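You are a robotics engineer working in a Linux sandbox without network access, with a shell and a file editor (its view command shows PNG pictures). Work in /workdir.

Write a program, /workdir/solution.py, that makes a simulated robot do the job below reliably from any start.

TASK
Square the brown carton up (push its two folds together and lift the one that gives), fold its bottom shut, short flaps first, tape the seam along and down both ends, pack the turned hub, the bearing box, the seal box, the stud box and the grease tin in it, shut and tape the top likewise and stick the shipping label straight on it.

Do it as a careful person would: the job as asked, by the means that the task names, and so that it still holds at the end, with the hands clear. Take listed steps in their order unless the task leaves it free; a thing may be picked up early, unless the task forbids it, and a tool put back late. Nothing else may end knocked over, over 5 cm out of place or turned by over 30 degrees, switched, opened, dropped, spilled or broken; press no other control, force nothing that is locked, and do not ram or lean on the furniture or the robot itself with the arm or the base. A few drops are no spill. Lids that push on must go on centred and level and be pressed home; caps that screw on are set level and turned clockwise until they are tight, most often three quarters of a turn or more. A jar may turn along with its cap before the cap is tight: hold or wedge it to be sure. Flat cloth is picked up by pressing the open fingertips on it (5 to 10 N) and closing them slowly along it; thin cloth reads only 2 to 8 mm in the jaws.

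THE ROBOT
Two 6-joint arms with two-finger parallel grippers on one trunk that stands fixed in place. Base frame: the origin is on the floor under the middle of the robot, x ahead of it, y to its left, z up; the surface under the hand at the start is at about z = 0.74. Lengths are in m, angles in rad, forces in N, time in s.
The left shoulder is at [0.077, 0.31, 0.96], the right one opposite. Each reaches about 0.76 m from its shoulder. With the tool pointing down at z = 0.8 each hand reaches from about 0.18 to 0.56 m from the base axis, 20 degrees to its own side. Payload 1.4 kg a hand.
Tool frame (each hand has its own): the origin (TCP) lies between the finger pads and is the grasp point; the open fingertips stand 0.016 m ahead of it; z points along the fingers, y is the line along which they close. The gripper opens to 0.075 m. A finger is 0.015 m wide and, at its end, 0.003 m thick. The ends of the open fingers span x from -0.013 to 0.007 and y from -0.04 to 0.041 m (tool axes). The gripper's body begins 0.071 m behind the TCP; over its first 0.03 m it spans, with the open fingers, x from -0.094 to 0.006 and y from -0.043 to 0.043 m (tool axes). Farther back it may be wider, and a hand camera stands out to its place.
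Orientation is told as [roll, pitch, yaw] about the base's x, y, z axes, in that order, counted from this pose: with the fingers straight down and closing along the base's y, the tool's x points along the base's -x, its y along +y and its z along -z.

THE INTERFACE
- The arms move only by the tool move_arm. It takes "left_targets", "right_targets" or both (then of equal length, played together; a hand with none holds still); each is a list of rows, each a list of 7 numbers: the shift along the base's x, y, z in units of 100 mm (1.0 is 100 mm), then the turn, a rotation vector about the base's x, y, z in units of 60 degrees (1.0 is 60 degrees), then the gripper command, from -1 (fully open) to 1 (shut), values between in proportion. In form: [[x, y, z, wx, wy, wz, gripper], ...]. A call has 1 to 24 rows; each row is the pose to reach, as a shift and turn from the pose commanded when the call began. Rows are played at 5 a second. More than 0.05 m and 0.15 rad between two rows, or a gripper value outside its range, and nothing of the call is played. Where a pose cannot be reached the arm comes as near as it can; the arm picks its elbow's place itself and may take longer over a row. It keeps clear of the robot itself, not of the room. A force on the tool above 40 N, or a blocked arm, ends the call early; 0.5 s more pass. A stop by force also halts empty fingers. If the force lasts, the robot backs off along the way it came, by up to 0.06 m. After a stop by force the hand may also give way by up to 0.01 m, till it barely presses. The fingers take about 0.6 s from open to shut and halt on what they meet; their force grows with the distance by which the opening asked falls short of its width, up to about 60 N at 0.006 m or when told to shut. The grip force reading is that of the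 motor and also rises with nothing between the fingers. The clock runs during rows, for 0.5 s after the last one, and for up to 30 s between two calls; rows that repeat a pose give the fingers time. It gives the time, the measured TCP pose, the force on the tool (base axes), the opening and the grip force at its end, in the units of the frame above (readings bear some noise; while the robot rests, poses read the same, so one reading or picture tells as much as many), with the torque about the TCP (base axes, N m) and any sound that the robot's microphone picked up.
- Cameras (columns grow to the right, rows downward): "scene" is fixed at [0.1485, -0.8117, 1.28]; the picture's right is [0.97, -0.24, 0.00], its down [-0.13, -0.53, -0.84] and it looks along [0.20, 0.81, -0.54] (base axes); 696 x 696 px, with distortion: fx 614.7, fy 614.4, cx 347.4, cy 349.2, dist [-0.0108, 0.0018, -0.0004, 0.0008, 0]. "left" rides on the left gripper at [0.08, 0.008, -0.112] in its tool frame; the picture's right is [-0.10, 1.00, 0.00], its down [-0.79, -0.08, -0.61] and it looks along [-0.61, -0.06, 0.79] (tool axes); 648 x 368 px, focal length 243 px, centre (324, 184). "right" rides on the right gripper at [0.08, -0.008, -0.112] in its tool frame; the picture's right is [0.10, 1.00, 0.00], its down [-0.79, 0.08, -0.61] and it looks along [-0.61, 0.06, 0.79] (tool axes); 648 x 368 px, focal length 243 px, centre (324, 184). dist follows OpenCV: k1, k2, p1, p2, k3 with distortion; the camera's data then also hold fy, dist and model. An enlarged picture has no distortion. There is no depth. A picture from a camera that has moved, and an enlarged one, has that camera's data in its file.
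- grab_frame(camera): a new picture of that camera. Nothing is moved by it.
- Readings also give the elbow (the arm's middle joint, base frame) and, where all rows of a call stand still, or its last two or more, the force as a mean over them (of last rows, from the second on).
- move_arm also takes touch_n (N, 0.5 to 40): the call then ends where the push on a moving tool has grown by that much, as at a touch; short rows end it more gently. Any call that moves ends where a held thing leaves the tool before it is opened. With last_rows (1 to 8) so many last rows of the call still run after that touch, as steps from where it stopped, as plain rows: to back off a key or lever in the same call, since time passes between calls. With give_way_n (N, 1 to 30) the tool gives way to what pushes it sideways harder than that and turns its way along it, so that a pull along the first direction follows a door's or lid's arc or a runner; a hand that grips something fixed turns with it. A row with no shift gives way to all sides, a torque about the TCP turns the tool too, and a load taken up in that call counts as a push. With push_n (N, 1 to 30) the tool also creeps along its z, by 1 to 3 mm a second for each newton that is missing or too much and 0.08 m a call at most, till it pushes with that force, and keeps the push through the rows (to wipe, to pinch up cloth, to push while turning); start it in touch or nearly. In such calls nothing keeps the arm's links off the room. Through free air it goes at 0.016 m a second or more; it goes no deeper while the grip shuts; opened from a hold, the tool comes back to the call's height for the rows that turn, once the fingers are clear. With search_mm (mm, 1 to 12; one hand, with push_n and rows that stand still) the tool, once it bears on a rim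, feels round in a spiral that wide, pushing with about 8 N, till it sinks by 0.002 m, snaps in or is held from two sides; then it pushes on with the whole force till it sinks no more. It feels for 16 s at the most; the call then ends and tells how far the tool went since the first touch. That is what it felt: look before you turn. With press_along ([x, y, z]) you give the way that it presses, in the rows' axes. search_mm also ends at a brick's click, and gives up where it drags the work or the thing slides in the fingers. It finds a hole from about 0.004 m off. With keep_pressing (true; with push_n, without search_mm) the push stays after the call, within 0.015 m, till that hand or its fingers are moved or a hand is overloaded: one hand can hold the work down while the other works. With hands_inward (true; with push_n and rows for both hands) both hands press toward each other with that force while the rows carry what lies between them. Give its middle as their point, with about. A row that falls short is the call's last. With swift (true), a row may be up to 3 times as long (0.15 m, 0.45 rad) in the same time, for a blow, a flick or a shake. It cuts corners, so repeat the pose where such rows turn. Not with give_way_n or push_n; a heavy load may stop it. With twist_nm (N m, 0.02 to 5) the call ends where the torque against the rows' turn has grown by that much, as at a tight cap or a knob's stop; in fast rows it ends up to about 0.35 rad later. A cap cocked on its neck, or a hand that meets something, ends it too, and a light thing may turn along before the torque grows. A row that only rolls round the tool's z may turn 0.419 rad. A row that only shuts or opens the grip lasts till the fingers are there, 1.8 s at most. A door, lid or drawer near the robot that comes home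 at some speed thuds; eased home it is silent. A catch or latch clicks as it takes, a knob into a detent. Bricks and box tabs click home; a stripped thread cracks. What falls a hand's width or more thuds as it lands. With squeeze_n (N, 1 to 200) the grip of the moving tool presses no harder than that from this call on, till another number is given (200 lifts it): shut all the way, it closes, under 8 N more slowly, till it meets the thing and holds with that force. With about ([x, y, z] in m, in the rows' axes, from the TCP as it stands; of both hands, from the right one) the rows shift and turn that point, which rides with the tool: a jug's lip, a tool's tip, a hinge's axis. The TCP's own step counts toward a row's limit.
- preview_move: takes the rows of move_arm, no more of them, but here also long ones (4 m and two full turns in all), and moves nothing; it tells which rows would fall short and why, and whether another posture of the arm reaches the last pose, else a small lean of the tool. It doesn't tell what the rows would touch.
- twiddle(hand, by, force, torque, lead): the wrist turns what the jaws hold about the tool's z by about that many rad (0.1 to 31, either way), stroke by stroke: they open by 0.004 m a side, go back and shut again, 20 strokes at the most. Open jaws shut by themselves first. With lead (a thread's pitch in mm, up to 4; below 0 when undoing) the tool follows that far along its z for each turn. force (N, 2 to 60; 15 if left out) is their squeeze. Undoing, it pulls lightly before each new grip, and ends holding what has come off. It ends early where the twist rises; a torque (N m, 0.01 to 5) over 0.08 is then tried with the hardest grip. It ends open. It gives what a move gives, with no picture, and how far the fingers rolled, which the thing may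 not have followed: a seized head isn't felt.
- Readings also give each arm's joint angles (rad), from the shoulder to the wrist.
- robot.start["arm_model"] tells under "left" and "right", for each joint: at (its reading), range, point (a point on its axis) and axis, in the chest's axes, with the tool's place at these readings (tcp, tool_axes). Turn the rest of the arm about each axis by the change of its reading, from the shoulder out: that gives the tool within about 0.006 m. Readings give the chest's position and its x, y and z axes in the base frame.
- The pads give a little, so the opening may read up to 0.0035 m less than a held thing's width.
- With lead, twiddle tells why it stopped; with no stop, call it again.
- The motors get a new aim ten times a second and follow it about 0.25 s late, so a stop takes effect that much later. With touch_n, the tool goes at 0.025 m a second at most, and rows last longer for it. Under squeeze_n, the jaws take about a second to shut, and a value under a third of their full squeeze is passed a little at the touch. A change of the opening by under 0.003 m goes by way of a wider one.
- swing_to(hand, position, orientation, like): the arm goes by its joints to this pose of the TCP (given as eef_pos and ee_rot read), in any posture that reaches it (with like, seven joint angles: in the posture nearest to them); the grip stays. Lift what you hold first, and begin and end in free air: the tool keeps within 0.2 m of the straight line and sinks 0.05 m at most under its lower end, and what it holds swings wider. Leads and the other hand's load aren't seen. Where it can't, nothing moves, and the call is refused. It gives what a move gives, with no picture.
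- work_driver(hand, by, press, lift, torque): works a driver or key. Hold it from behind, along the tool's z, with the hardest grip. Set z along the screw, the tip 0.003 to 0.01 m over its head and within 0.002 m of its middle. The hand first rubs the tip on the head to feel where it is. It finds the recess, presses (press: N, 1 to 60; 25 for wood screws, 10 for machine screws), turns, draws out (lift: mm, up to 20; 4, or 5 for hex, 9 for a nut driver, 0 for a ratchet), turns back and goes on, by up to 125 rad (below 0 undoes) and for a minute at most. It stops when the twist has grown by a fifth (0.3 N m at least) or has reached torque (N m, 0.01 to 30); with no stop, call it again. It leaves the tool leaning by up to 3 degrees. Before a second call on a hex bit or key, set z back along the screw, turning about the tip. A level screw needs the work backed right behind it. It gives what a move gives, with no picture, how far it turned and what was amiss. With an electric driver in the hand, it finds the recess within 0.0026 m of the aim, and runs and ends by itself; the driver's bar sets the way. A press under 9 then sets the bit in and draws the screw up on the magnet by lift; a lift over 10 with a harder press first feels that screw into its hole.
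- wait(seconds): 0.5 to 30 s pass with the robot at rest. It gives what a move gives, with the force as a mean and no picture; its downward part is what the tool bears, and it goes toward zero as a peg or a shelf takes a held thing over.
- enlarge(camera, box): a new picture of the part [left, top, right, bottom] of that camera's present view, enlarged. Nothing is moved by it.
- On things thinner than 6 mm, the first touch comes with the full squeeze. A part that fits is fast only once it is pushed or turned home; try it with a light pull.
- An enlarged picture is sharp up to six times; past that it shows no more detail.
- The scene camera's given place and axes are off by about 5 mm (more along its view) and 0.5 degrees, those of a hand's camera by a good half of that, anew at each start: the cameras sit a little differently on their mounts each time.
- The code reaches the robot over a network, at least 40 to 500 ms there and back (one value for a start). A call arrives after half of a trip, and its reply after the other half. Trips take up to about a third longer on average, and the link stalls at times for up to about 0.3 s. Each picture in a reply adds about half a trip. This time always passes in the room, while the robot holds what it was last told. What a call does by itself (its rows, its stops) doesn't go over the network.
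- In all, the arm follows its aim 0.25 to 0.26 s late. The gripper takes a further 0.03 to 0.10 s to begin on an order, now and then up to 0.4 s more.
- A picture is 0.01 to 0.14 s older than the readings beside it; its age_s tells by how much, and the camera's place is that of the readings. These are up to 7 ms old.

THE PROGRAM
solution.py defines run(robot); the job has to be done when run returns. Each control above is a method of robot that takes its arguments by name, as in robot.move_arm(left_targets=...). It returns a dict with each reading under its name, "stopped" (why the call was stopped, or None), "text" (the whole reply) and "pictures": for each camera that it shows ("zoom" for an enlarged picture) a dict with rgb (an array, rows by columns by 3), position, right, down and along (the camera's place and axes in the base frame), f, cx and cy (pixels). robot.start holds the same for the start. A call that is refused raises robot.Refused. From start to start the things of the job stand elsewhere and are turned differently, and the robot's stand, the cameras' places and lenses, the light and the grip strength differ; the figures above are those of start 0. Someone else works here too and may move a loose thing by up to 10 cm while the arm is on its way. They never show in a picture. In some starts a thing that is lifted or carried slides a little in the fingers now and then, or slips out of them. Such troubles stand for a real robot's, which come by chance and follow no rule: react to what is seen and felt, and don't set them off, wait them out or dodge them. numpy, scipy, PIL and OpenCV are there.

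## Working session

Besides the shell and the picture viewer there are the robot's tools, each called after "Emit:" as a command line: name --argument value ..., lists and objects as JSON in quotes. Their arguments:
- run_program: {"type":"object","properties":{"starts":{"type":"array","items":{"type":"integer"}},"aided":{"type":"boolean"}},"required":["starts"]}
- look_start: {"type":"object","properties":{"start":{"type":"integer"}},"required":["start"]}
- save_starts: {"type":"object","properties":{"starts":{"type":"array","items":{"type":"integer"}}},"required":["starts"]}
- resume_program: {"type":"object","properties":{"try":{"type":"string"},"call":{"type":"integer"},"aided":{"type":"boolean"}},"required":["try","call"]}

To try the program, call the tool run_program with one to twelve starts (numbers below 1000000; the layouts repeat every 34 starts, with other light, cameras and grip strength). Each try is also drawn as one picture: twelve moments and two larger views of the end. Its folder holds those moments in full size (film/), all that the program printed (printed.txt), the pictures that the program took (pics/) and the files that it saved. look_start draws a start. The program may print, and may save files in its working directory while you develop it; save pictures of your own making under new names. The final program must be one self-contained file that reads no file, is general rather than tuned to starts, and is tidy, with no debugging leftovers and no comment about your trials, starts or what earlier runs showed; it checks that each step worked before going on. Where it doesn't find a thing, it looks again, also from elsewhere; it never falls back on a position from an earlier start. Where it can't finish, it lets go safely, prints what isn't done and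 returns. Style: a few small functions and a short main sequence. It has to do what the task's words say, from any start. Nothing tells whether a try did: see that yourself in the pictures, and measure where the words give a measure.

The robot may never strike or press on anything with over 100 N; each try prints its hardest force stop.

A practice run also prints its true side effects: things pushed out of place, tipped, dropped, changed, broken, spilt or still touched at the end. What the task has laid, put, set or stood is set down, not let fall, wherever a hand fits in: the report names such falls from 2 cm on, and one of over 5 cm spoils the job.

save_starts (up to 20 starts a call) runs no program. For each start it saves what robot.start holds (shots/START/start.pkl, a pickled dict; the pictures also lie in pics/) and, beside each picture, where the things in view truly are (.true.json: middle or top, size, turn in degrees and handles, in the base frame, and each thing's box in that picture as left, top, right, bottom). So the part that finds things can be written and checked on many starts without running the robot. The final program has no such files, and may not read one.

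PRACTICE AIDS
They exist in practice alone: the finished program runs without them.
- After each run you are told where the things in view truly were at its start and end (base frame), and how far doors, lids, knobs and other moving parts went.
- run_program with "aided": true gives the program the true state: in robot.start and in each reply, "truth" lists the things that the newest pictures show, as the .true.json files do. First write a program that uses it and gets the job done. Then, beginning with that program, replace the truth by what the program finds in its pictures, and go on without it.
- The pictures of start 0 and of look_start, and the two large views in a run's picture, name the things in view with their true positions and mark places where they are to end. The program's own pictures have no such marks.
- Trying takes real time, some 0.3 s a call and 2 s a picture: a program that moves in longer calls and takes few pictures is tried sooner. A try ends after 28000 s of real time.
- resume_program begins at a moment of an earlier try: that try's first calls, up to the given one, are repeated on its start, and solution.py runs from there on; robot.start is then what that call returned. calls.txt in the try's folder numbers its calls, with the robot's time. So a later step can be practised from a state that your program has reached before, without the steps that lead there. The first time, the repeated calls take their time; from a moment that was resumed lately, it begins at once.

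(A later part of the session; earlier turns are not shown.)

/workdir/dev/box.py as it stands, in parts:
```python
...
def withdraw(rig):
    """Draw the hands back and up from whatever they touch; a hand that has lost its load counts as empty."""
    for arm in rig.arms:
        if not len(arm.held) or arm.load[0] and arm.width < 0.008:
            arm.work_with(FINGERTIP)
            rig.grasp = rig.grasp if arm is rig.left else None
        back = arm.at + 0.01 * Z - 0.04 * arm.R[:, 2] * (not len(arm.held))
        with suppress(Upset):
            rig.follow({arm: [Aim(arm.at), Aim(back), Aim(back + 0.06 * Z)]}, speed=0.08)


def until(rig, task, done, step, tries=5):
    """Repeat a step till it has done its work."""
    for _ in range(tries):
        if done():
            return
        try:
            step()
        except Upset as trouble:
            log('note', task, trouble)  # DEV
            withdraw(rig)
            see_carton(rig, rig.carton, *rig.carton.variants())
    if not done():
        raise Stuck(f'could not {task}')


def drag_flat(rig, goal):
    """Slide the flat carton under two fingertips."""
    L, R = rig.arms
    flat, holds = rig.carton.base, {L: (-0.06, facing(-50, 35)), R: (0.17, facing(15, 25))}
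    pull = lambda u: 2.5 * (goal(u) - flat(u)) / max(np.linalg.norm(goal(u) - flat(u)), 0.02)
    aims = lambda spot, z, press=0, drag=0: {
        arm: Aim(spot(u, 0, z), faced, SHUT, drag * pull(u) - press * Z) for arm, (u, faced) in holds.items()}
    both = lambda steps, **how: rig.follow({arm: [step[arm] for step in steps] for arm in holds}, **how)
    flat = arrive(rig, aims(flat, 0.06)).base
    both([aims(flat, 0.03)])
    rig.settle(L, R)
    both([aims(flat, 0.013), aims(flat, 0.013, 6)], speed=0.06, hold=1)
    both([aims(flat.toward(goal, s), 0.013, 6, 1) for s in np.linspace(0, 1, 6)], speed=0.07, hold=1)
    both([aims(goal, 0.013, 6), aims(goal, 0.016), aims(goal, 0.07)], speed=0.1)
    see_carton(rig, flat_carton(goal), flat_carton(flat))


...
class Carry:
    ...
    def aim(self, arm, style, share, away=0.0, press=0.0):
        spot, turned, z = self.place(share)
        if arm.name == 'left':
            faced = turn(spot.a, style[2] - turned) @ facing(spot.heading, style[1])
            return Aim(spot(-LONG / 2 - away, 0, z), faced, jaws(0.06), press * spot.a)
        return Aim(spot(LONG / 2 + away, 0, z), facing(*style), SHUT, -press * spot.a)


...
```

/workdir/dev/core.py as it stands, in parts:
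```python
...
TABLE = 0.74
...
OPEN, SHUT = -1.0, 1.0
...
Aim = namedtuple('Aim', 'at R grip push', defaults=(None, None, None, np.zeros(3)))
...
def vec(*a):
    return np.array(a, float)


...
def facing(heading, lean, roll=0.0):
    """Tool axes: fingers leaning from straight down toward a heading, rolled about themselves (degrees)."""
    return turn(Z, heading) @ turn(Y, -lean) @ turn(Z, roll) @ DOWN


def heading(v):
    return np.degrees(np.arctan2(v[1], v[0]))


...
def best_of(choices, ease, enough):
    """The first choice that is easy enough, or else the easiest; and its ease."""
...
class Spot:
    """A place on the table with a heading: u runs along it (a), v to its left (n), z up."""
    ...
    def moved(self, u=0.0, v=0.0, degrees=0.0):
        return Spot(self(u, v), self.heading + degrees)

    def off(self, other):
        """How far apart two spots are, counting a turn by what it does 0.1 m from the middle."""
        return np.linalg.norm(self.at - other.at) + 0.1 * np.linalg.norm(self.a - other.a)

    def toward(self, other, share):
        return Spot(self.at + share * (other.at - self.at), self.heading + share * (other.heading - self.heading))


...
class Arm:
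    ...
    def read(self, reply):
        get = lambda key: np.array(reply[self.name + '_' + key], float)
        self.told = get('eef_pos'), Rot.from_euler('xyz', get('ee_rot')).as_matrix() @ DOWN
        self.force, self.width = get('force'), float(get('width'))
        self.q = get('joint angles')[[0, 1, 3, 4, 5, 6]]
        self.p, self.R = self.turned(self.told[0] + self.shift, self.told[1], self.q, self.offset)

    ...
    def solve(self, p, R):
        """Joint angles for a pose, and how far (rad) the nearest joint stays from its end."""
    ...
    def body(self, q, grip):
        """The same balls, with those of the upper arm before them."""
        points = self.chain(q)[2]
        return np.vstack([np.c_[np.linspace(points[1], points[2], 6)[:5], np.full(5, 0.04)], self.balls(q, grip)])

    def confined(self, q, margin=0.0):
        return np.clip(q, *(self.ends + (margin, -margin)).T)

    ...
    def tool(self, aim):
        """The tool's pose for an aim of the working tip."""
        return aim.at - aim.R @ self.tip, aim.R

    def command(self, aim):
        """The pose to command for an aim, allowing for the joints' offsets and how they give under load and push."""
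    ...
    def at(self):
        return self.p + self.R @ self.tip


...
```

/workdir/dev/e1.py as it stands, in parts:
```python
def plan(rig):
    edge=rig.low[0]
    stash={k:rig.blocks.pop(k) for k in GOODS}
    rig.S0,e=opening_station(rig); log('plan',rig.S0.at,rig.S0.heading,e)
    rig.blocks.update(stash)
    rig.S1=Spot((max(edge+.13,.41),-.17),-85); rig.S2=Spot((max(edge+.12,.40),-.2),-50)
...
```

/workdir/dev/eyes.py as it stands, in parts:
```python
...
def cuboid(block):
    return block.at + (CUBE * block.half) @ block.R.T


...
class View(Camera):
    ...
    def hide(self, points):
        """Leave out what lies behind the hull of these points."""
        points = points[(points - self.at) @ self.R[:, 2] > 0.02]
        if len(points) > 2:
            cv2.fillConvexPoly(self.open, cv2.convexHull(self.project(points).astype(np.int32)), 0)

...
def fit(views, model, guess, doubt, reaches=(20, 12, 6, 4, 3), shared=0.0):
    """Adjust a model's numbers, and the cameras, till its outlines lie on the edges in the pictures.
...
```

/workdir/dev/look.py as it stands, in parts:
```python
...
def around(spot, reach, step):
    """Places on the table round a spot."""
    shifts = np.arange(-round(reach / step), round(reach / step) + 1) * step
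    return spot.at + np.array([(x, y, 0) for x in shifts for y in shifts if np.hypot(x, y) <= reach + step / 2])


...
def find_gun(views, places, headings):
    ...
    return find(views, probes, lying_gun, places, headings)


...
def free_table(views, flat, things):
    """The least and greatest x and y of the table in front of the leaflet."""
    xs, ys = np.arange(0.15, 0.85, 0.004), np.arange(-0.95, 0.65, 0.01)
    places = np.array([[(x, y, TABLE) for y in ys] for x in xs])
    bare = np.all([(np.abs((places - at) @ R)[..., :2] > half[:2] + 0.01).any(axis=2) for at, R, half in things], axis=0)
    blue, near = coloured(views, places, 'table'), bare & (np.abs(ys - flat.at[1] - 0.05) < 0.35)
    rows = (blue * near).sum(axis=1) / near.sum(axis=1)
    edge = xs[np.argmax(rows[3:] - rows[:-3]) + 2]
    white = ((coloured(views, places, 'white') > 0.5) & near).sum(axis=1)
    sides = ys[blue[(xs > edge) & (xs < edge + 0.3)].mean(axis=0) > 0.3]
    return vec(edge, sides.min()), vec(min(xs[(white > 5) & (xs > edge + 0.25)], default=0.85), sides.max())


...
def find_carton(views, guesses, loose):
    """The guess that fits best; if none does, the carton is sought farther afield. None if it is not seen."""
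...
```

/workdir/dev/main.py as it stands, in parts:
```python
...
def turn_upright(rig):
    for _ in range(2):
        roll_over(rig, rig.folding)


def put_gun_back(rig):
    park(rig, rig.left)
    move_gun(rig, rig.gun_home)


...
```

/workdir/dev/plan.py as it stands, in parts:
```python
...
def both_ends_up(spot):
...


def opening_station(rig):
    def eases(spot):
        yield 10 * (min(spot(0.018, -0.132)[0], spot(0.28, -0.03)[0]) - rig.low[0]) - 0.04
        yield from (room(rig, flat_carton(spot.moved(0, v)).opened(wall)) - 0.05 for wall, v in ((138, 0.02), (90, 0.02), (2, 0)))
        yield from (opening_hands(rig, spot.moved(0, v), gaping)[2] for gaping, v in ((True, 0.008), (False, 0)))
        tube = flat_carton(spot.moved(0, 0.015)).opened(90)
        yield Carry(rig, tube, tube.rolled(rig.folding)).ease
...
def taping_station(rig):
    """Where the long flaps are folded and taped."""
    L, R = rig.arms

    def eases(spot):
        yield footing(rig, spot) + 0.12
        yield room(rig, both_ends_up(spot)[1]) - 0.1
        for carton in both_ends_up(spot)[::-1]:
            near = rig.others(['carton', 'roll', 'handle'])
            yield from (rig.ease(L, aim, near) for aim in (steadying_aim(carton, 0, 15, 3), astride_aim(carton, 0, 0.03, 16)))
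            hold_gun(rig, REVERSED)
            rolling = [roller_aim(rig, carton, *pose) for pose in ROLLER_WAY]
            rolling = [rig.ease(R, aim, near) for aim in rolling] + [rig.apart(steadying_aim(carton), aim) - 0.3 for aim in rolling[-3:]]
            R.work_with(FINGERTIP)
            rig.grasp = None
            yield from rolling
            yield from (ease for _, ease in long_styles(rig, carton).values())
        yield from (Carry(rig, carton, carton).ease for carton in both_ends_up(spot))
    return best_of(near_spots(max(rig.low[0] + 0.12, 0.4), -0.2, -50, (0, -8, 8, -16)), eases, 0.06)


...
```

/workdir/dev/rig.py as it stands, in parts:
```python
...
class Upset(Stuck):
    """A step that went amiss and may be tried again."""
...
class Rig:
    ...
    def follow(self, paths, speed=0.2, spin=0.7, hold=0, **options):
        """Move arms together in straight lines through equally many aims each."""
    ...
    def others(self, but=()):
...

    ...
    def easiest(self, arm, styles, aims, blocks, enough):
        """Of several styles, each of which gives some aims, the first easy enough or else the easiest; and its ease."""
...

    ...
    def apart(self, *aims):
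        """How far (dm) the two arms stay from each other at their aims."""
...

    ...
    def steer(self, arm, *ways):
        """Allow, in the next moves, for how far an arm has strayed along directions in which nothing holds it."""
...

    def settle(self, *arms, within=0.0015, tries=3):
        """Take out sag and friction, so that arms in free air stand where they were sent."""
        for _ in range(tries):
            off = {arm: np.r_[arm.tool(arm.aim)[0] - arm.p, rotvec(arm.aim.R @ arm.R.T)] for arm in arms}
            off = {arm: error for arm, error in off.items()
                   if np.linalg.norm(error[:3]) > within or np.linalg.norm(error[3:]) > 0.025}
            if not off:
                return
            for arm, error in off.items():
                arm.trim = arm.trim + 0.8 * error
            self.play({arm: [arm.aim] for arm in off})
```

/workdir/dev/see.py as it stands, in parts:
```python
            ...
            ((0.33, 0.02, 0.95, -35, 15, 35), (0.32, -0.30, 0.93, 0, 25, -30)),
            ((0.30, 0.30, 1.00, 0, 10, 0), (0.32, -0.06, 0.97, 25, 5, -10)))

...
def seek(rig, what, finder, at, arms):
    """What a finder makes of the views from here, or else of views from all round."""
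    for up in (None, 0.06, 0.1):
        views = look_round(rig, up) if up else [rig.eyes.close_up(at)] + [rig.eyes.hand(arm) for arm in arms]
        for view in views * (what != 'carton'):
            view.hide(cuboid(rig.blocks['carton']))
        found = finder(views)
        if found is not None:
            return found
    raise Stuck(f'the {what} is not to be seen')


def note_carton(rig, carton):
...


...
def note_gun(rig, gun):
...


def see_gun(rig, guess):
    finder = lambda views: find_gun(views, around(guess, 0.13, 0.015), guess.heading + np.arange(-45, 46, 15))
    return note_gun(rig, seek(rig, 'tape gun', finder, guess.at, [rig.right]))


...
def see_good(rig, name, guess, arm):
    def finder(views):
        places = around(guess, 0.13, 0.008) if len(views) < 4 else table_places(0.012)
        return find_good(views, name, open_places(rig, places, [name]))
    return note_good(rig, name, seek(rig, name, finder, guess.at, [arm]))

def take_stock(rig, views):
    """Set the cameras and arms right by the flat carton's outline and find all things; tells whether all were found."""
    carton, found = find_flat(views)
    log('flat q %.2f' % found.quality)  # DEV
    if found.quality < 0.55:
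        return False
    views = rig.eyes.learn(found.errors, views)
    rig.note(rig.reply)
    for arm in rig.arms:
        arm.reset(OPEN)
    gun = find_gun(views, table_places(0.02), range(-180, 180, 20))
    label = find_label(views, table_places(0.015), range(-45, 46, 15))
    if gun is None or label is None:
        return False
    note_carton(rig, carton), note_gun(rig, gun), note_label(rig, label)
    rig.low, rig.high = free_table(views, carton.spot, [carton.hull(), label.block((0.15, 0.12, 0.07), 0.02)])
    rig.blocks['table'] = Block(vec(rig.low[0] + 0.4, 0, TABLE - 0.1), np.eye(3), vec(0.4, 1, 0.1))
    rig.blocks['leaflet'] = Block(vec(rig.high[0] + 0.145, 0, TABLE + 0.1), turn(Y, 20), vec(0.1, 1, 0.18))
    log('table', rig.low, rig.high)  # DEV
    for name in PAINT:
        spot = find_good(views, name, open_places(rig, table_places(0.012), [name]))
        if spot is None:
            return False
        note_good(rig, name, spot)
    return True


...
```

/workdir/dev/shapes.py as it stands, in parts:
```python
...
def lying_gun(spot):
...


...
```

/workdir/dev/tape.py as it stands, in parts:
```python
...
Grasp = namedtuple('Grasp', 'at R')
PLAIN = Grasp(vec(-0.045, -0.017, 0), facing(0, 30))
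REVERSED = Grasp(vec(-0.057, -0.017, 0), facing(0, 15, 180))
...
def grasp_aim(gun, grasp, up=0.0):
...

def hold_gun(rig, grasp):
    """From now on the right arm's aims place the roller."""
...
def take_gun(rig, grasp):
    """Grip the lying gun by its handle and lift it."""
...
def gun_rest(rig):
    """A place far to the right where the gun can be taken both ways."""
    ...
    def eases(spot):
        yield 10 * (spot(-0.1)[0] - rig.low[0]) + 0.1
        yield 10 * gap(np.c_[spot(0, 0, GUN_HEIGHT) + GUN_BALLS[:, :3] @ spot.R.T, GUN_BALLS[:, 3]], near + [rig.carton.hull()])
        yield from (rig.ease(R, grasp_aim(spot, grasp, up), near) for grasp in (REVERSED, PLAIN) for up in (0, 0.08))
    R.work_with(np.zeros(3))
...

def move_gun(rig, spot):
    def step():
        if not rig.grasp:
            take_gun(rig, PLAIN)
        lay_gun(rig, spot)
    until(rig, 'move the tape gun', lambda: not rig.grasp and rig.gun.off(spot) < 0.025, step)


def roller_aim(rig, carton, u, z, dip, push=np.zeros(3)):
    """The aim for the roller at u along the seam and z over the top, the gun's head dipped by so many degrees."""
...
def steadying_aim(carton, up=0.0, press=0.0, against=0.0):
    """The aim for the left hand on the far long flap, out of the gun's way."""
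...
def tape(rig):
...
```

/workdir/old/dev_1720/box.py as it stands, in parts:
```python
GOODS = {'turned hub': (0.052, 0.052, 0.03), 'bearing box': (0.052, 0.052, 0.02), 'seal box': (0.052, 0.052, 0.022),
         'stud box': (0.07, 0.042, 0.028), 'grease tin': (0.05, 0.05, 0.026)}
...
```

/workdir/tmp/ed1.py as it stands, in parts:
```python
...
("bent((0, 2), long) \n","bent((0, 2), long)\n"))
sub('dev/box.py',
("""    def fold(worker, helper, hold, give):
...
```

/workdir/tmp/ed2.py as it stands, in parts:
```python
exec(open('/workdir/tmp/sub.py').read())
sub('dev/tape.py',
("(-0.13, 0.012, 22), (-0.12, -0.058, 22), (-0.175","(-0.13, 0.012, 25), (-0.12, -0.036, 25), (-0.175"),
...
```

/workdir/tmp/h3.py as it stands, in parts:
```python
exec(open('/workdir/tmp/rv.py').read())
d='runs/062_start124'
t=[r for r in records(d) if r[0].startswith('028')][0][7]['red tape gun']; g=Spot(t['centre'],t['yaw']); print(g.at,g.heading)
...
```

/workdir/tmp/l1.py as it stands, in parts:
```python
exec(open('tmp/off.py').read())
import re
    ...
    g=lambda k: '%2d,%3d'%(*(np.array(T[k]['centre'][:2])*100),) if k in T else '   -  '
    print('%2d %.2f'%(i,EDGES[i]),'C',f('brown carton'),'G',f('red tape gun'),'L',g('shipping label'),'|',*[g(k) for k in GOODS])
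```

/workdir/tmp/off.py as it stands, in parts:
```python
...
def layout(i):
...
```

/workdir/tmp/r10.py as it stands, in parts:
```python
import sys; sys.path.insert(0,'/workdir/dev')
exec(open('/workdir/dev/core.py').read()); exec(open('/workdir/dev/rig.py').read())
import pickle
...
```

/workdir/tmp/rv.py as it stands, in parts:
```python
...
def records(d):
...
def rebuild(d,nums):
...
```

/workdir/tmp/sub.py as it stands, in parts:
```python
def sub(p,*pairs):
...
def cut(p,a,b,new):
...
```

```bash
cd /workdir && for d in runs/047_start* ; do n=${d##*start}; echo -n "$((n%34)): "; grep -m1 "^# red" $d/trace.txt; done | sort -n | awk '{printf "%s %s %s %s | ", $1,$5,$6,$7} NR%4==0{print ""}'; echo; ls runs | cut -c1-3 | uniq -c | awk '{printf "%s:%s ",$2,$1}'; echo; grep -E "^(#|find|gun|note)" runs/062_start112/trace.txt | head -12 | cut -c1-150;  python3 tmp/mont.py tmp/a.png 2 0.8 runs/062_start112/pics/{005_right,010_right,015_right,000_right}.png
```

```text
0: 6: 10: 13: | 
003:1 004:1 005:1 006:1 007:1 008:1 009:1 010:1 011:1 012:3 013:2 014:3 015:3 016:3 017:2 018:2 019:2 020:1 021:1 022:1 023:1 024:1 025:1 026:1 027:1 028:1 029:3 030:3 031:3 032:4 033:4 034:1 035:3 036:3 037:3 038:1 039:1 040:1 041:1 042:1 043:1 044:1 045:1 046:3 047:12 048:2 049:2 050:2 051:1 052:1 053:1 054:1 055:1 056:1 057:1 058:1 059:3 060:6 061:1 062:10 
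find [ 0.669 -0.743 87.939] score 0.60 q 0.49
find [ 0.651 -0.04  -9.428] score 0.71 q 0.85
## 021 0.498,-0.372,-109 w2 [0 0 0 0] err 5,4,-1 
# red tape 0.669,-0.743,88 
# shipping 0.651,-0.040,-99 err 8,0,-0
find [  0.464   0.144 123.57 ] score 0.73 q 0.74
# stud box 0.464,0.144,124 err 2,3,-0
find [ 0.647  0.099 -0.476] score 0.80 q 0.89
# seal box 0.647,0.099,-0 err 5,-2,-0
find [ 0.515 -0.005  2.115] score 0.65 q 0.89
# bearing  0.515,-0.005,2 err 4,-1,-1
find [ 0.41   0.018 -8.695] score 1.00 q 0.89
```

View /workdir/tmp/a.png

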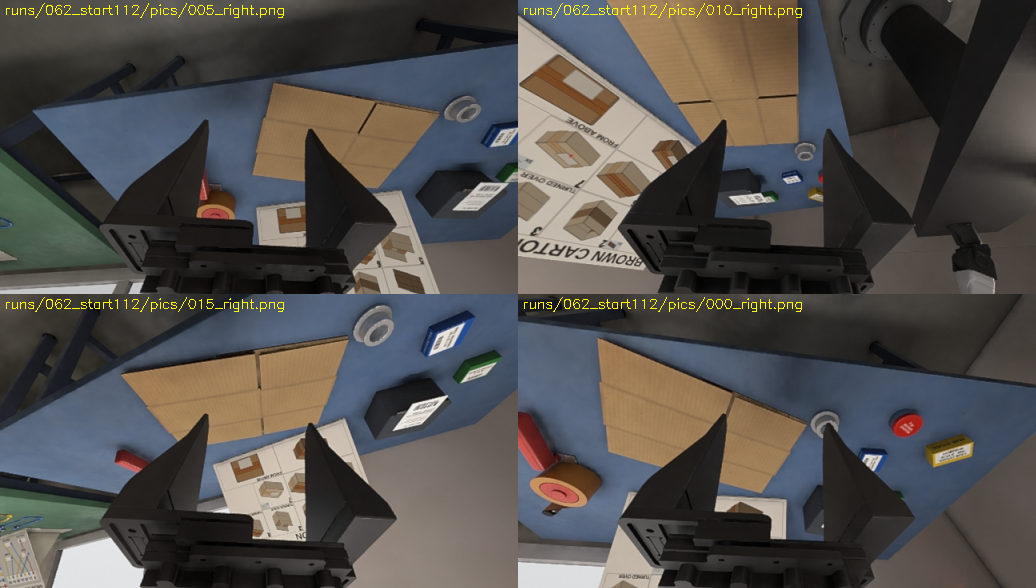

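```bash
cd /workdir && cat > tmp/h4.py <<'E'
exec(open('/workdir/tmp/rv.py').read())
log=lambda *a:None
for d in ('runs/062_start112','runs/062_start124','runs/062_start104','runs/062_start130','runs/062_start126','runs/062_start102'):
    recs=records(d)
    pairs=[(int(a[0][:3]),int(b[0][:3])) for a,b,c in zip(recs,recs[1:],recs[2:]) if 'zoom' in a[0] and 'right' in b[0] and b[2]=='right' and 'left' not in c[0] and not len(a[5][1]) and 'red tape gun' in b[7]]
    for p in pairs[:3]:
        t=[r for r in recs if r[0].startswith('%03d'%p[1])][0][7]['red tape gun']; g=Spot(t['centre'],t['yaw'])
        rig,views,c,T=rebuild(d,p); v=views[1]; R=rig.right
        o=[]
        for k in (1,3,6):
            v.doubt=np.repeat([.0015,.006],3)*k
            f=fit([v],lambda x:lying_gun(Spot(x,x[2])),vec(*g.at[:2],g.heading),vec(.02,.02,20),(20,14,10,6,4,3,3))
            o.append('q%.2f e%d,%d,%d mv%s'%(f.quality,*((f.numbers[:2]-g.at[:2])*1000),f.numbers[2]-g.heading,(f.moves[0][:3]*1000).round().astype(int)))
        v.doubt=np.repeat([.02,.05],3)
        f=fit([v],lambda x:lying_gun(Spot(x,x[2])),vec(*g.at[:2],g.heading),vec(.0001,.0001,.01),(30,20,14,10,6,4,3,3))
        print(d[5:],p,'r%.2f l%d'%(np.linalg.norm((R.p-R.shoulder)[:2]),np.degrees(np.arccos(-R.R[2,2]))),'true mv',(f.moves[0][:3]*1000).round(),np.degrees(f.moves[0][3:]).round(1),'q%.2f'%f.quality,*o,sep=' | ')
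E
python3 tmp/h4.py 2>&1 | tail -20
```

```text
062_start124 | (27, 28) | r0.66 l43 | true mv | [-11.   0.  -3.] | [ 0.6  2.4 -1.4] | q0.54 | q0.49 e16,0,1 mv[ 0  0 -1] | q0.47 e11,0,0 mv[-1  0 -3] | q0.55 e9,0,1 mv[-2  0 -3]
062_start124 | (44, 45) | r0.66 l46 | true mv | [-6.  1. -3.] | [ 0.7  1.5 -1.6] | q0.51 | q0.40 e12,0,2 mv[0 0 0] | q0.50 e5,0,1 mv[ 0  0 -4] | q0.51 e4,0,1 mv[-1  0 -3]
062_start124 | (53, 54) | r0.69 l52 | true mv | [-3.  0. -9.] | [-0.  -1.2  0. ] | q0.46 | q0.31 e15,0,1 mv[ 0  0 -1] | q0.49 e4,0,1 mv[ 0  0 -6] | q0.50 e2,0,0 mv[-1  0 -7]
062_start104 | (25, 27) | r0.59 l33 | true mv | [ -4.   5. -11.] | [ 2.4 -2.  -0.6] | q0.49 | q0.47 e13,0,0 mv[0 0 0] | q0.44 e5,-3,2 mv[ 0  0 -3] | q0.44 e5,-2,0 mv[-1  0 -6]
062_start104 | (50, 51) | r0.54 l31 | true mv | [-7.  3. -9.] | [ 3.   0.4 -0.2] | q0.53 | q0.47 e16,0,0 mv[0 0 0] | q0.46 e9,-3,0 mv[ 0  0 -2] | q0.53 e6,-2,0 mv[-1  1 -9]
062_start104 | (307, 308) | r0.54 l15 | true mv | [-5.  9. -7.] | [-1.6 -0.4 -0.7] | q0.80 | q0.53 e3,-7,0 mv[0 0 0] | q0.81 e3,-6,0 mv[ 0  0 -6] | q0.80 e3,-6,0 mv[-1  1 -7]
062_start130 | (25, 26) | r0.52 l29 | true mv | [ -4.   4. -11.] | [ 0.8 -3.  -0.6] | q0.59 | q0.46 e8,-1,0 mv[ 0  0 -1] | q0.50 e3,-2,0 mv[ 0  0 -2] | q0.60 e2,-2,0 mv[-1  1 -9]
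062_start130 | (49, 50) | r0.53 l33 | true mv | [ -2.   6. -11.] | [ 1.1 -2.3 -0.7] | q0.55 | q0.45 e12,-1,0 mv[0 0 0] | q0.42 e7,-2,0 mv[ 0  0 -2] | q0.54 e1,-4,0 mv[  0   1 -10]
062_start126 | (26, 27) | r0.58 l29 | true mv | [-9.  1. -6.] | [ 2.9 -1.2 -0.3] | q0.44 | q0.36 e9,-3,0 mv[0 0 0] | q0.38 e7,-2,0 mv[ 0  0 -3] | q0.44 e6,-1,0 mv[-1  0 -6]
062_start126 | (53, 54) | r0.53 l29 | true mv | [-10.   1. -10.] | [ 3.1 -0.6 -0.4] | q0.41 | q0.24 e10,-1,0 mv[0 0 0] | q0.27 e11,-1,0 mv[-1  0 -2] | q0.38 e8,0,0 mv[-2  0 -9]
062_start102 | (25, 26) | r0.41 l29 | true mv | [ 0. -0. -8.] | [ 1.9 -0.7  0.2] | q0.53 | q0.45 e7,0,0 mv[ 0  0 -1] | q0.46 e1,0,0 mv[ 0  0 -3] | q0.51 e0,0,0 mv[ 0  0 -7]
062_start102 | (53, 54) | r0.50 l31 | true mv | [  3.   3. -11.] | [ 2.8 -0.2  0.5] | q0.55 | q0.44 e12,3,0 mv[ 0  0 -1] | q0.44 e0,-3,-1 mv[ 0  0 -4] | q0.56 e-2,-3,0 mv[  1   1 -11]
062_start102 | (254, 255) | r0.50 l15 | true mv | [ 5.  2. -6.] | [ 0.3  0.7 -0.4] | q0.85 | q0.62 e-6,-2,0 mv[ 0  0 -1] | q0.83 e-4,-2,0 mv[ 0  0 -5] | q0.85 e-4,-2,0 mv[ 1  0 -5]
```

```bash
cd /workdir; grep -n -m14 -B3 -E "^L t[0-9]+ at -?[0-9]+,-?[0-9]+,1[2-9][0-9][0-9]" runs/062_start112/trace.txt runs/062_start124/trace.txt | cut -c14-190 | head -24
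```

```text
t112/trace.txt-44-R t68 at 670,-775,877 e -14,13,29 d 3,4,4 F -1,1,1 w74.8 c33/6  right hand out of reach, approached as far as the arm can:row 8 (row 8: the arm is stretched; s
t112/trace.txt-45-R t68 at 671,-775,877 e 0,0,0 d 0,0,0 F -1,0,0 w74.8 c2/1 
t112/trace.txt-46-note move the tape gun right hand out of reach, approached as far as the arm can
t112/trace.txt:47:L t71 at 271,297,1214 e -3,-4,-1 d 0,1,-1 F 1,1,0 w75.1 c3/2 

t112/trace.txt-55-R t85 at 670,-775,877 e -14,14,29 d 4,4,4 F 2,-2,0 w74.8 c34/7  right hand out of reach, approached as far as the arm can:row 8 (row 8: the arm is stretched; s
t112/trace.txt-56-R t86 at 670,-774,877 e 0,0,0 d 0,0,0 F 0,-1,0 w74.8 c2/1 
t112/trace.txt-57-note move the tape gun right hand out of reach, approached as far as the arm can
t112/trace.txt:58:L t88 at 234,296,1301 e -3,0,-3 d 0,3,0 F 0,-1,-1 w75.1 c5/4 

t112/trace.txt-66-R t102 at 668,-774,866 e -16,14,18 d 4,5,4 F -1,0,0 w74.8 c27/8  right hand out of reach, approached as far as the arm can:row 8 (row 8: the arm is stretched; 
t112/trace.txt-67-R t103 at 670,-772,868 e 0,0,0 d 0,0,0 F -2,1,-1 w74.8 c5/0 
t112/trace.txt-68-note move the tape gun right hand out of reach, approached as far as the arm can
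t112/trace.txt:69:L t104 at 228,294,1299 e 33,-2,-53 d 25,111,24 F 0,-1,-3 w75.1 c37/87  left hand out of reach, approached as far as the arm can:row 4 (row 4: joint 4 at its en
t112/trace.txt:70:L t105 at 228,295,1300 e 0,0,0 d 0,0,0 F 0,0,0 w75.1 c5/2 

t112/trace.txt-79-R t119 at 668,-776,870 e -16,13,22 d 4,5,4 F -1,0,0 w74.8 c29/7  right hand out of reach, approached as far as the arm can:row 8 (row 8: the arm is stretched; 
t112/trace.txt-80-R t120 at 669,-775,870 e 0,0,0 d 0,0,0 F 0,1,0 w74.8 c3/1 
t112/trace.txt-81-note move the tape gun right hand out of reach, approached as far as the arm can
t112/trace.txt:82:L t122 at 230,293,1301 e 27,0,-14 d 91,0,-66 F -1,1,1 w75.1 c18/82  left hand out of reach, approached as far as the arm can:row 3 (row 3: joint 4 at its end (
t112/trace.txt:83:L t122 at 230,292,1301 e 0,0,0 d 0,0,0 F 0,0,1 w75.1 c1/2 

t124/trace.txt-44-find [ 0.628 -0.718 18.114] score 0.47 q 0.37
t124/trace.txt-45-# red tape 0.628,-0.718,18 err 13,0,2
```

```bash
cd /workdir && grep -h "out of reach" runs/06[02]*/trace.txt | grep -v "^note" | sed -E 's/.*arm can://; s/row [0-9]+/row N/g; s/[0-9]+/N/g' | cut -c1-90 | sort | uniq -c | sort -rn | head -12; grep -m3 -n "short" runs/062_start104/calls.txt | cut -c1-400; grep -h "^grip [a-z]* [bth]" runs/06[02]*/trace.txt | awk '{printf "%s:%.0f ", $2, $4*1000}'
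```

```text
     39 row N (row N: the arm is stretched; short by N.N m and N.N rad)
     13 row N (row N: the arm can't take that pose from this posture; short by N.N m a
      4 row N (row N: joint N at its end (N is at the shoulder); short by N.N m and N.
      3 row N (row N: the arm can't take that pose from this posture; short by N.N m an
      2 row N (row N: the arm would meet the other arm; short by N.N m and N.N rad)
      1 row N (row N: the arm would meet the other arm; short by N.N m and N.N rad
      1 row N (row N: the arm can't take that pose from this posture; short by N.N m
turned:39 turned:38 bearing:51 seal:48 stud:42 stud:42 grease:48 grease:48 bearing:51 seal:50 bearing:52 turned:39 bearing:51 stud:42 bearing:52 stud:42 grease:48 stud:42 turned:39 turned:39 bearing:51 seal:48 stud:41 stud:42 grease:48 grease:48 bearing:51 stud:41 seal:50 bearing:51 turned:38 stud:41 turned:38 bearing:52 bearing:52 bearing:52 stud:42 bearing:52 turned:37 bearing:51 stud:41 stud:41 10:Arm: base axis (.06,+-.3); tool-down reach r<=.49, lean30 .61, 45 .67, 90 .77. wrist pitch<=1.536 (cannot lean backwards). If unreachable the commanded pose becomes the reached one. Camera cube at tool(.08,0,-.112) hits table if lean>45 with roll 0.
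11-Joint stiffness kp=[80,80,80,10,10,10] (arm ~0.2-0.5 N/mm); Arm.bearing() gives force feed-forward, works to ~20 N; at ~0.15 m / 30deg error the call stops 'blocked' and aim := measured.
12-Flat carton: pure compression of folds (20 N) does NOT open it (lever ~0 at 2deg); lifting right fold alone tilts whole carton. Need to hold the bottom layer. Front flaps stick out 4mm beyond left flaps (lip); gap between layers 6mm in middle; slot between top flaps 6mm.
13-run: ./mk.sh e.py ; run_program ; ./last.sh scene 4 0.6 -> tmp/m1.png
14-SQUARING WORKS (runs/012_start7): left shut tip facing(0,30,-90) 7mm over table, advance against flap edge, press 10 N on front-flap lip (z after press ~= table reading if on lip, +8mm if on top); right shut tip facing(45,20) pushes fold 3-4 N and lifts by friction on arc r=.15.
--
```

```bash
cd /workdir && grep -n "meet the other" runs/062_start104/trace.txt | cut -c1-260; grep -n -B7 -m1 "meet the other" runs/062_start104/trace.txt | cut -c1-140;  grep -h "out of reach" runs/062_start123/trace.txt | head -2 | cut -c1-250; grep -h "leant on" runs/06*/trace.txt | grep -v ^note | cut -c1-250 | head
```

```text
405:L t498 at 477,-95,913 e 0,3,4 d 1,1,1 F -4,2,12 w0.0 c97/13  left hand out of reach, approached as far as the arm can:row 10 (row 10: the arm would meet the other arm; short by 0.005 m and 0.017 rad
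494:L t610 at 486,-93,916 e 0,3,6 d 2,0,1 F 0,1,6 w0.1 c95/12  left hand out of reach, approached as far as the arm can:row 6 (row 6: the arm would meet the other arm; short by 0.005 m and 0.017 rad)
582:L t722 at 498,-90,919 e 2,3,9 d 1,0,2 F 2,0,2 w0.2 c101/13  left hand out of reach, approached as far as the arm can:row 3 (row 3: the arm would meet the other arm; short by 0.006 m and 0.017 rad)
398-gun [-100.    0.   10.] [ 2. -2.  1.] rip
399-R t491 at 422,-62,932 e 6,7,9 d 0,0,0 F 0,-1,-3 w21.6 c21/3 
400-gun [-100.    9.   23.] [ 1. -1. -3.] 
401-R t492 at 395,-49,924 e 0,1,2 d 0,0,0 F 1,1,-4 w21.6 c19/3 
402-gun [-129.    1.   14.] [ 0.  1. -4.] 
403-L t494 at 478,-96,938 e 1,2,3 d 0,0,0 F -4,2,0 w0.0 c2/0 
404-L t495 at 478,-97,935 e 1,1,1 d 0,0,0 F -1,0,0 w0.0 c3/0 
405:L t498 at 477,-95,913 e 0,3,4 d 1,1,1 F -4,2,12 w0.0 c97/13  left hand out of reach, approached as far as the arm can:row 10 (row 10: th
L t141 at 437,-225,757 e -3,33,4 d 5,2,1 F 1,2,4 w0.0 c60/4  left hand out of reach, approached as far as the arm can:row 13 (row 13: the arm is stretched; short by 0.01 m and 0.017 rad)
R t141 at 360,-450,757 e 35,8,4 d 0,-2,1 F 0,3,14 w0.0 c68/6  left hand out of reach, approached as far as the arm can:row 13 (row 13: the arm is stretched; short by 0.01 m and 0.017 rad)
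L t828 at 512,-81,928 e 6,8,-7 d 0,1,1 F 2,0,1 w0.0 c15/1  the left forearm leant on something, up to 6 N:
L t829 at 513,-79,927 e 0,0,0 d 0,0,0 F -2,0,0 w0.0 c5/0  the left forearm leant on something, up to 5 N:
```

```bash
cd /workdir && grep -h "^plan" runs/06[02]*/trace.txt | cut -c1-100; cat > tmp/t2.py <<'E'
exec(open('tmp/off.py').read())
rig=layout(2); L,R=rig.arms; hold_gun(rig,REVERSED)
def ap(la,ra,cmd):
    b=[arm.body(arm.confined(arm.solve(*(arm.command(a) if cmd else arm.tool(a)))[0]),a.grip) for arm,a in zip(rig.arms,(la,ra))]
    if cmd: b[1]=np.delete(b[1],np.s_[12:12+len(R.held)],axis=0)
    D=np.linalg.norm(b[0][:,None,:3]-b[1][:,:3],axis=2)-b[0][:,3:]-b[1][:,3]
    return '%3d%s'%(1000*D.min(),str(np.unravel_index(D.argmin(),D.shape)).replace('np.int64','').replace('(','').replace(')','').replace(' ',''  ).join('[]'))
for st in ((.49,-.14,-42),(.49,-.2,-50),(.4,-.2,-50),(.44,-.2,-50),(.46,-.16,-50),(.49,-.18,-58),(.49,-.16,-50)):
  for c in both_ends_up(Spot(st,st[2])):
    a=c.spot.a
    print(st,*[ap(steadying_aim(c,0,15),roller_aim(rig,c,*p),cmd) for cmd in (0,1) for p in ((-.13,.012,25),(-.12,-.04,25,7*a),(-.125,-.056,58,4*a))])
E
python3 tmp/t2.py
```

```text
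plan 0.41,-0.19,-90 e0.01 | 0.41,-0.17,-85 e0.06 | 0.40,-0.18,-50 e0.04 |
plan 0.52,-0.17,-100 e-0.05 | 0.50,-0.17,-75 e0.06 | 0.49,-0.12,-42 e0.01 |
plan 0.43,-0.17,-90 e-0.05 | 0.41,-0.17,-75 e0.06 | 0.44,-0.20,-42 e0.06 |
plan 0.43,-0.17,-90 e0.07 | 0.41,-0.17,-75 e0.06 | 0.44,-0.20,-42 e0.06 |
plan 0.51,-0.19,-100 e0.07 | 0.49,-0.17,-75 e0.06 | 0.48,-0.14,-42 e0.04 |
plan 0.43,-0.17,-90 e0.07 | 0.41,-0.17,-75 e0.06 | 0.44,-0.20,-42 e0.06 |
plan 0.41,-0.19,-90 e0.01 | 0.41,-0.17,-85 e0.06 | 0.40,-0.18,-50 e0.04 |
plan 0.52,-0.17,-100 e-0.05 | 0.50,-0.17,-75 e0.06 | 0.49,-0.14,-42 e0.01 |
plan 0.43,-0.17,-90 e-0.05 | 0.41,-0.17,-75 e0.06 | 0.46,-0.18,-42 e0.06 |
plan 0.45,-0.13,-80 e-0.01 | 0.45,-0.17,-75 e0.06 | 0.44,-0.20,-42 e0.04 |
plan 0.51,-0.19,-100 e0.07 | 0.49,-0.17,-75 e0.06 | 0.48,-0.14,-42 e0.04 |
plan 0.41,-0.31,-120 e0.07 | 0.37,-0.25,-75 e0.06 | 0.44,-0.18,-42 e0.05 |
plan 0.47,-0.29,-110 e-0.03 | 0.45,-0.17,-75 e0.06 | 0.46,-0.18,-42 e0.06 |
plan 0.47,-0.19,-100 e0.07 | 0.45,-0.17,-75 e0.06 | 0.46,-0.18,-42 e0.06 |
(0.49, -0.14, -42)  38[4,23]  42[4,23]  31[25,13]  54[6,31]  78[6,30]  82[7,31]
(0.49, -0.14, -42)  44[4,23]  61[20,13]  31[25,13]  56[6,30] 100[7,30]  75[7,31]
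(0.49, -0.2, -50)   9[29,20]   9[29,22]   0[30,22]  47[6,31]  61[7,30]  76[8,31]
(0.49, -0.2, -50)  14[5,23]  22[29,22]   5[29,12]  34[6,31]  69[7,30]  69[8,31]
(0.4, -0.2, -50)  46[4,23]  61[20,13]  31[25,13]  63[6,30] 102[7,30]  86[7,31]
(0.4, -0.2, -50)  56[20,22]  61[20,13]  31[25,13]  79[6,30] 119[7,30]  85[8,31]
(0.44, -0.2, -50)  40[5,24]  34[5,23]  25[25,13]  59[6,31]  72[6,30]  86[8,31]
(0.44, -0.2, -50)  32[4,23]  57[4,23]  31[25,13]  50[6,30]  93[6,30]  76[7,31]
(0.46, -0.16, -50)  20[5,24]   9[4,23]  23[25,13]  48[6,31]  54[6,30]  74[7,31]
(0.46, -0.16, -50)   5[4,23]  32[4,23]  31[25,13]  31[5,31]  67[4,16]  64[7,31]
(0.49, -0.18, -58) -18[6,25] -29[5,23] -20[31,22]  14[6,31]  12[5,17]  51[8,31]
(0.49, -0.18, -58) -40[5,23]  -8[29,22] -17[27,12]  -6[6,31]  18[5,16]  45[8,31]
(0.49, -0.16, -50)  11[5,24]   0[5,23]   8[29,12]  36[6,31]  50[5,22]  71[8,31]
(0.49, -0.16, -50)   1[5,23]  17[5,23]  14[25,13]  23[6,31]  53[5,23]  66[8,31]
```

```bash
cd /workdir && for s in 104 102 108 119; do echo -n "$s: "; awk '/^##/{l=$3} /^shot .* half/{printf "%s ", l}' runs/062_start$s/trace.txt; echo; done; for s in 68 70 72 75 85 93; do echo -n "$s: "; awk '/^##/{l=$3} /^shot .* half/{printf "%s ", l}' runs/060_start$s/trace.txt; grep -c "meet the other" runs/060_start$s/trace.txt; done; grep -E "^shot .*(steady|half)" runs/062_start104/trace.txt; sed -n '818,835p' runs/062_start104/trace.txt | cut -c1-130
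```

```text
104: 0.492,-0.135,-41 0.500,-0.133,-43 0.509,-0.130,-44 0.518,-0.127,-45 
102: 0.401,-0.177,-47 0.404,-0.181,-48 0.407,-0.181,-51 0.410,-0.183,-51 
108: 0.443,-0.198,-40 
119: 0.478,-0.133,-35 
68: 0.415,-0.178,-49 0.402,-0.180,-52 0
70: 0
72: 0
75: 0.441,-0.194,-39 0.444,-0.192,-38 0.447,-0.192,-38 0.449,-0.190,-37 0
85: 0
93: 0.448,-0.196,-40 0.454,-0.196,-40 0.459,-0.194,-40 0.465,-0.192,-40 0
shot 350 half bbf=90 fbf=90 lbf=90 lw=87 rbf=90
shot 431 half bbf=90 fbf=90 lbf=90 lw=87 rbf=90
shot 515 half bbf=90 fbf=90 lbf=90 lw=88 rbf=90
shot 593 half bbf=90 fbf=90 lbf=90 lw=88 rbf=90
```

```bash
cd /workdir && cat >> tmp/t2.py <<'E'
c=both_ends_up(Spot((.492,-.135),-41))[0]
for cmd in (0,1):
    b=[arm.body(arm.confined(arm.solve(*(arm.command(a) if cmd else arm.tool(a)))[0]),a.grip) for arm,a in zip(rig.arms,(steadying_aim(c,0,15),roller_aim(rig,c,-.13,.012,25)))]
    print(b[0][[0,4,5,7,9,10,11,12,13,14,-1]],b[1][[5,9,11,12,23,27,28,29,-1]],sep='\n')
E
python3 tmp/t2.py | tail -40
```

```text
[[ 0.077  0.29   0.96   0.04 ]
 [ 0.243  0.198  1.053  0.04 ]
 [ 0.284  0.175  1.076  0.04 ]
 [ 0.394  0.114  1.084  0.04 ]
 [ 0.504  0.052  1.093  0.04 ]
 [ 0.535  0.036  1.069  0.04 ]
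 [ 0.585  0.008  1.058  0.034]
 [ 0.535  0.036  1.028  0.038]
 [ 0.528  0.     1.007  0.034]
 [ 0.448  0.049  0.924  0.019]
 [ 0.483 -0.093  0.913  0.007]]
[[ 0.063 -0.281  1.224  0.04 ]
 [ 0.1   -0.075  1.083  0.04 ]
 [ 0.114  0.007  1.136  0.034]
 [ 0.362 -0.022  1.006  0.03 ]
 [ 0.213  0.107  1.07   0.018]
 [ 0.112 -0.003  1.072  0.038]
 [ 0.146  0.021  1.067  0.034]
 [ 0.217 -0.067  1.015  0.019]
 [ 0.274  0.067  1.033  0.007]]
[[ 0.077  0.29   0.96   0.04 ]
 [ 0.25   0.194  1.035  0.04 ]
 [ 0.293  0.17   1.053  0.04 ]
 [ 0.403  0.109  1.043  0.04 ]
 [ 0.513  0.048  1.032  0.04 ]
 [ 0.538  0.034  1.002  0.04 ]
 [ 0.585  0.008  0.978  0.034]
 [ 0.53   0.039  0.961  0.038]
 [ 0.523  0.009  0.933  0.034]
 [ 0.435  0.072  0.871  0.019]
 [ 0.473 -0.062  0.822  0.007]]
[[ 0.062 -0.285  1.224  0.04 ]
 [ 0.1   -0.075  1.09   0.04 ]
 [ 0.113  0.003  1.15   0.034]
 [ 0.364 -0.021  1.03   0.03 ]
 [ 0.214  0.107  1.092  0.018]
 [ 0.112 -0.002  1.085  0.038]
 [ 0.146  0.021  1.083  0.034]
 [ 0.219 -0.065  1.031  0.019]
 [ 0.276  0.068  1.057  0.007]]
```

```bash
cd /workdir && cat > tmp/e63.py <<'E'
exec(open('/workdir/tmp/sub.py').read())
sub('dev/see.py',
 ("""            ((0.30, 0.30, 1.00, 0, 10, 0), (0.32, -0.06, 0.97, 25, 5, -10)))""",
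  """            ((0.30, 0.30, 1.00, 0, 10, 0), (0.32, -0.06, 0.97, 25, 5, -10)),
            ((0.38, 0.20, 1.00, -15, 30, 0), (0.36, -0.49, 1.00, -32, 30, 0)))"""),
 ("""        for view in views * (what != 'carton'):
            view.hide(cuboid(rig.blocks['carton']))
""", """        if what != 'carton':
            if up:
                note_carton(rig, find_carton(views, [rig.carton], False) or rig.carton)
            for view in views:
                view.hide(cuboid(rig.blocks['carton']))
"""),
 ("""    finder = lambda views: find_gun(views, around(guess, 0.13, 0.015), guess.heading + np.arange(-45, 46, 15))
""", """    def finder(views):
        views[1].doubt[2] = 0.009
        return find_gun(views, around(guess, 0.13, 0.015), guess.heading + np.arange(-45, 46, 15))
"""),
 ("range(-180, 180, 20)", "range(-180, 180, 15)"))
sub('dev/look.py', ("(white > 5)", "(white > 15)"))
sub('dev/rig.py',
 ("""        for _ in range(tries):
            off = {arm: np.r_[arm.tool""", """        for done in range(tries):
            off = {arm: np.r_[arm.tool"""),
 ("""            for arm, error in off.items():
                arm.trim""", """            for arm, error in off.items():
                if done and np.linalg.norm(error[:3]) > 0.016:
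                    raise Upset(f'the {arm.name} hand is held up')
                arm.trim"""))
sub('dev/box.py',
 ("""        back = arm.at + 0.01 * Z - 0.04 * arm.R[:, 2] * (not len(arm.held))
        with suppress(Upset):
            rig.follow({arm: [Aim(arm.at), Aim(back), Aim(back + 0.06 * Z)]}, speed=0.08)
""", """        back = arm.at + 0.01 * Z - 0.04 * arm.R[:, 2] * (not len(arm.held))
        arm.trim = np.zeros(6)
        with suppress(Upset):
            rig.follow({arm: [Aim(arm.at), Aim(back), Aim(back + 0.06 * Z)][:3 if arm.at[2] < TABLE + 0.27 else 1]}, speed=0.08)
"""))
cut('dev/box.py', 'def drag_flat(rig, goal):', "    pull = lambda u", '''def drag_holds(rig, flat, goal):
    """For each arm, where along the flat carton and how a fingertip can drag it; and how easy that is."""
    near, holds, least = rig.others(('table', 'carton', *GOODS)), {}, np.inf
    for arm, places in zip(rig.arms, ((-0.06, -0.09), (0.17, 0.12))):
        styles = [(u, facing(heading(flat.toward(goal, 0.5)(u) - arm.shoulder), lean)) for lean in (30, 40, 48) for u in places]
        holds[arm], ease = rig.easiest(arm, styles, lambda s: [Aim(spot(s[0], 0, z), s[1], SHUT) for spot in (flat, goal) for z in (0.013, 0.06)], near, 0.2)
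        least = min(least, ease)
    return holds, least


def drag_flat(rig, goal):
    """Slide the flat carton under two fingertips."""
    L, R = rig.arms
    flat = rig.carton.base
    holds = drag_holds(rig, flat, goal)[0]
''')
sub('dev/box.py',
 ("""    both([aims(goal, 0.013, 6), aims(goal, 0.016)""", """    for _ in range(2):
        for arm in holds:
            rig.steer(arm, X, Y)
        both([aims(goal, 0.013, 6, 1)], hold=1)
    both([aims(goal, 0.013, 6), aims(goal, 0.016)"""))
sub('dev/plan.py',
 ("""        tube = flat_carton""", """        yield drag_holds(rig, rig.carton.base, spot)[1]
        tube = flat_carton"""),
 ("rig.apart(steadying_aim(carton), aim) - 0.3 for aim in rolling[-3:]", "rig.apart(steadying_aim(carton), aim) - 0.42 for aim in rolling[-3:-1]"),
 ("-50, (0, -8, 8, -16))", "-50, (0, 8, 15, -8))"))
sub('dev/tape.py',
 ("PLAIN = Grasp(vec(-0.045, -0.017, 0), facing(0, 30))", "PLAIN = [Grasp(vec(u, -0.017, 0), facing(0, lean)) for u, lean in ((-0.052, 30), (-0.052, 40), (-0.055, 48), (-0.075, 48))]"),
 ("for grasp in (REVERSED, PLAIN) for", "for grasp in (REVERSED, PLAIN[0]) for"),
 ("""def move_gun(rig, spot):
    def step():
        if not rig.grasp:
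            take_gun(rig, PLAIN)
""", '''def carrying_grasp(rig, *spots):
    """The most upright grasp with which the gun can be held at all these spots, and how easy that is."""
    R, near = rig.right, rig.others(('table', 'roll', 'handle'))
    aims = lambda grasp: [aim._replace(at=aim.at + aim.R @ R.tip) for spot in spots for aim in (grasp_aim(spot, grasp), grasp_aim(spot, grasp, 0.07))]
    return rig.easiest(R, PLAIN, aims, near, 0.12)


def move_gun(rig, spot):
    def step():
        if not rig.grasp:
            take_gun(rig, carrying_grasp(rig, rig.gun, spot)[0])
'''))
sub('dev/main.py', ("""    move_gun(rig, rig.gun_home)
""", """    home = rig.gun_home
    spots = [home, home.moved(-0.012, 0.008, -5), home.moved(-0.015, 0.015, -10)]
    move_gun(rig, best_of(spots, lambda spot: [carrying_grasp(rig, spot)[1]], 0.12)[0])
"""))
E
cat tmp/sub.py; python3 tmp/e63.py; cat > tmp/h5.py <<'E'
exec(open('tmp/off.py').read())
for i,g in ((10,(.63,-.70,-10)),(22,(.58,-.71,14)),(22,(.615,-.718,16)),(2,(.59,-.55,31)),(4,(.47,-.66,12)),(3,(.6,-.68,25)),(0,(.44,-.51,0))):
    rig=layout(i); home=note_gun(rig,Spot(g,g[2])); rest=gun_rest(rig)
    o=[]
    for s in (home, home.moved(-0.012, 0.008, -5), home.moved(-0.015, 0.015, -10)):
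        gr,e=carrying_grasp(rig,s,rest); o.append('u%.3f l%.0f e%.2f'%(gr.at[0],np.degrees(np.arccos(-gr.R[2,2])),e))
    print(i,g,rest.at,rest.heading,o)
E
python3 tmp/h5.py
```

```text
def sub(p,*pairs):
    s=open(p).read()
    for a,b in pairs:
        assert s.count(a)==1,(p,a,s.count(a))
        s=s.replace(a,b)
    open(p,'w').write(s)
def cut(p,a,b,new):
    s=open(p).read(); i=s.index(a); j=s.index(b,i) if b else len(s); open(p,'w').write(s[:i]+new+s[j:])
10 (0.63, -0.7, -10) [ 0.37 -0.7   0.74] 20.0 ['u-0.055 l48 e0.12', 'u-0.055 l48 e0.12', 'u-0.052 l40 e0.12']
22 (0.58, -0.71, 14) [ 0.42 -0.68  0.74] 20.0 ['u-0.075 l48 e-0.40', 'u-0.075 l48 e-0.15', 'u-0.055 l48 e0.12']
22 (0.615, -0.718, 16) [ 0.42 -0.68  0.74] 20.0 ['u-0.075 l48 e-0.68', 'u-0.075 l48 e-0.42', 'u-0.075 l48 e-0.21']
2 (0.59, -0.55, 31) [ 0.47 -0.66  0.74] 20.0 ['u-0.052 l40 e0.12', 'u-0.052 l30 e0.12', 'u-0.052 l30 e0.12']
4 (0.47, -0.66, 12) [ 0.37 -0.7   0.74] 20.0 ['u-0.052 l30 e0.12', 'u-0.052 l30 e0.12', 'u-0.052 l30 e0.12']
3 (0.6, -0.68, 25) [ 0.37 -0.7   0.74] 20.0 ['u-0.075 l48 e-0.66', 'u-0.075 l48 e-0.40', 'u-0.075 l48 e-0.18']
0 (0.44, -0.51, 0) [ 0.32 -0.72  0.74] 20.0 ['u-0.052 l30 e0.12', 'u-0.052 l30 e0.12', 'u-0.052 l30 e0.12']
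```

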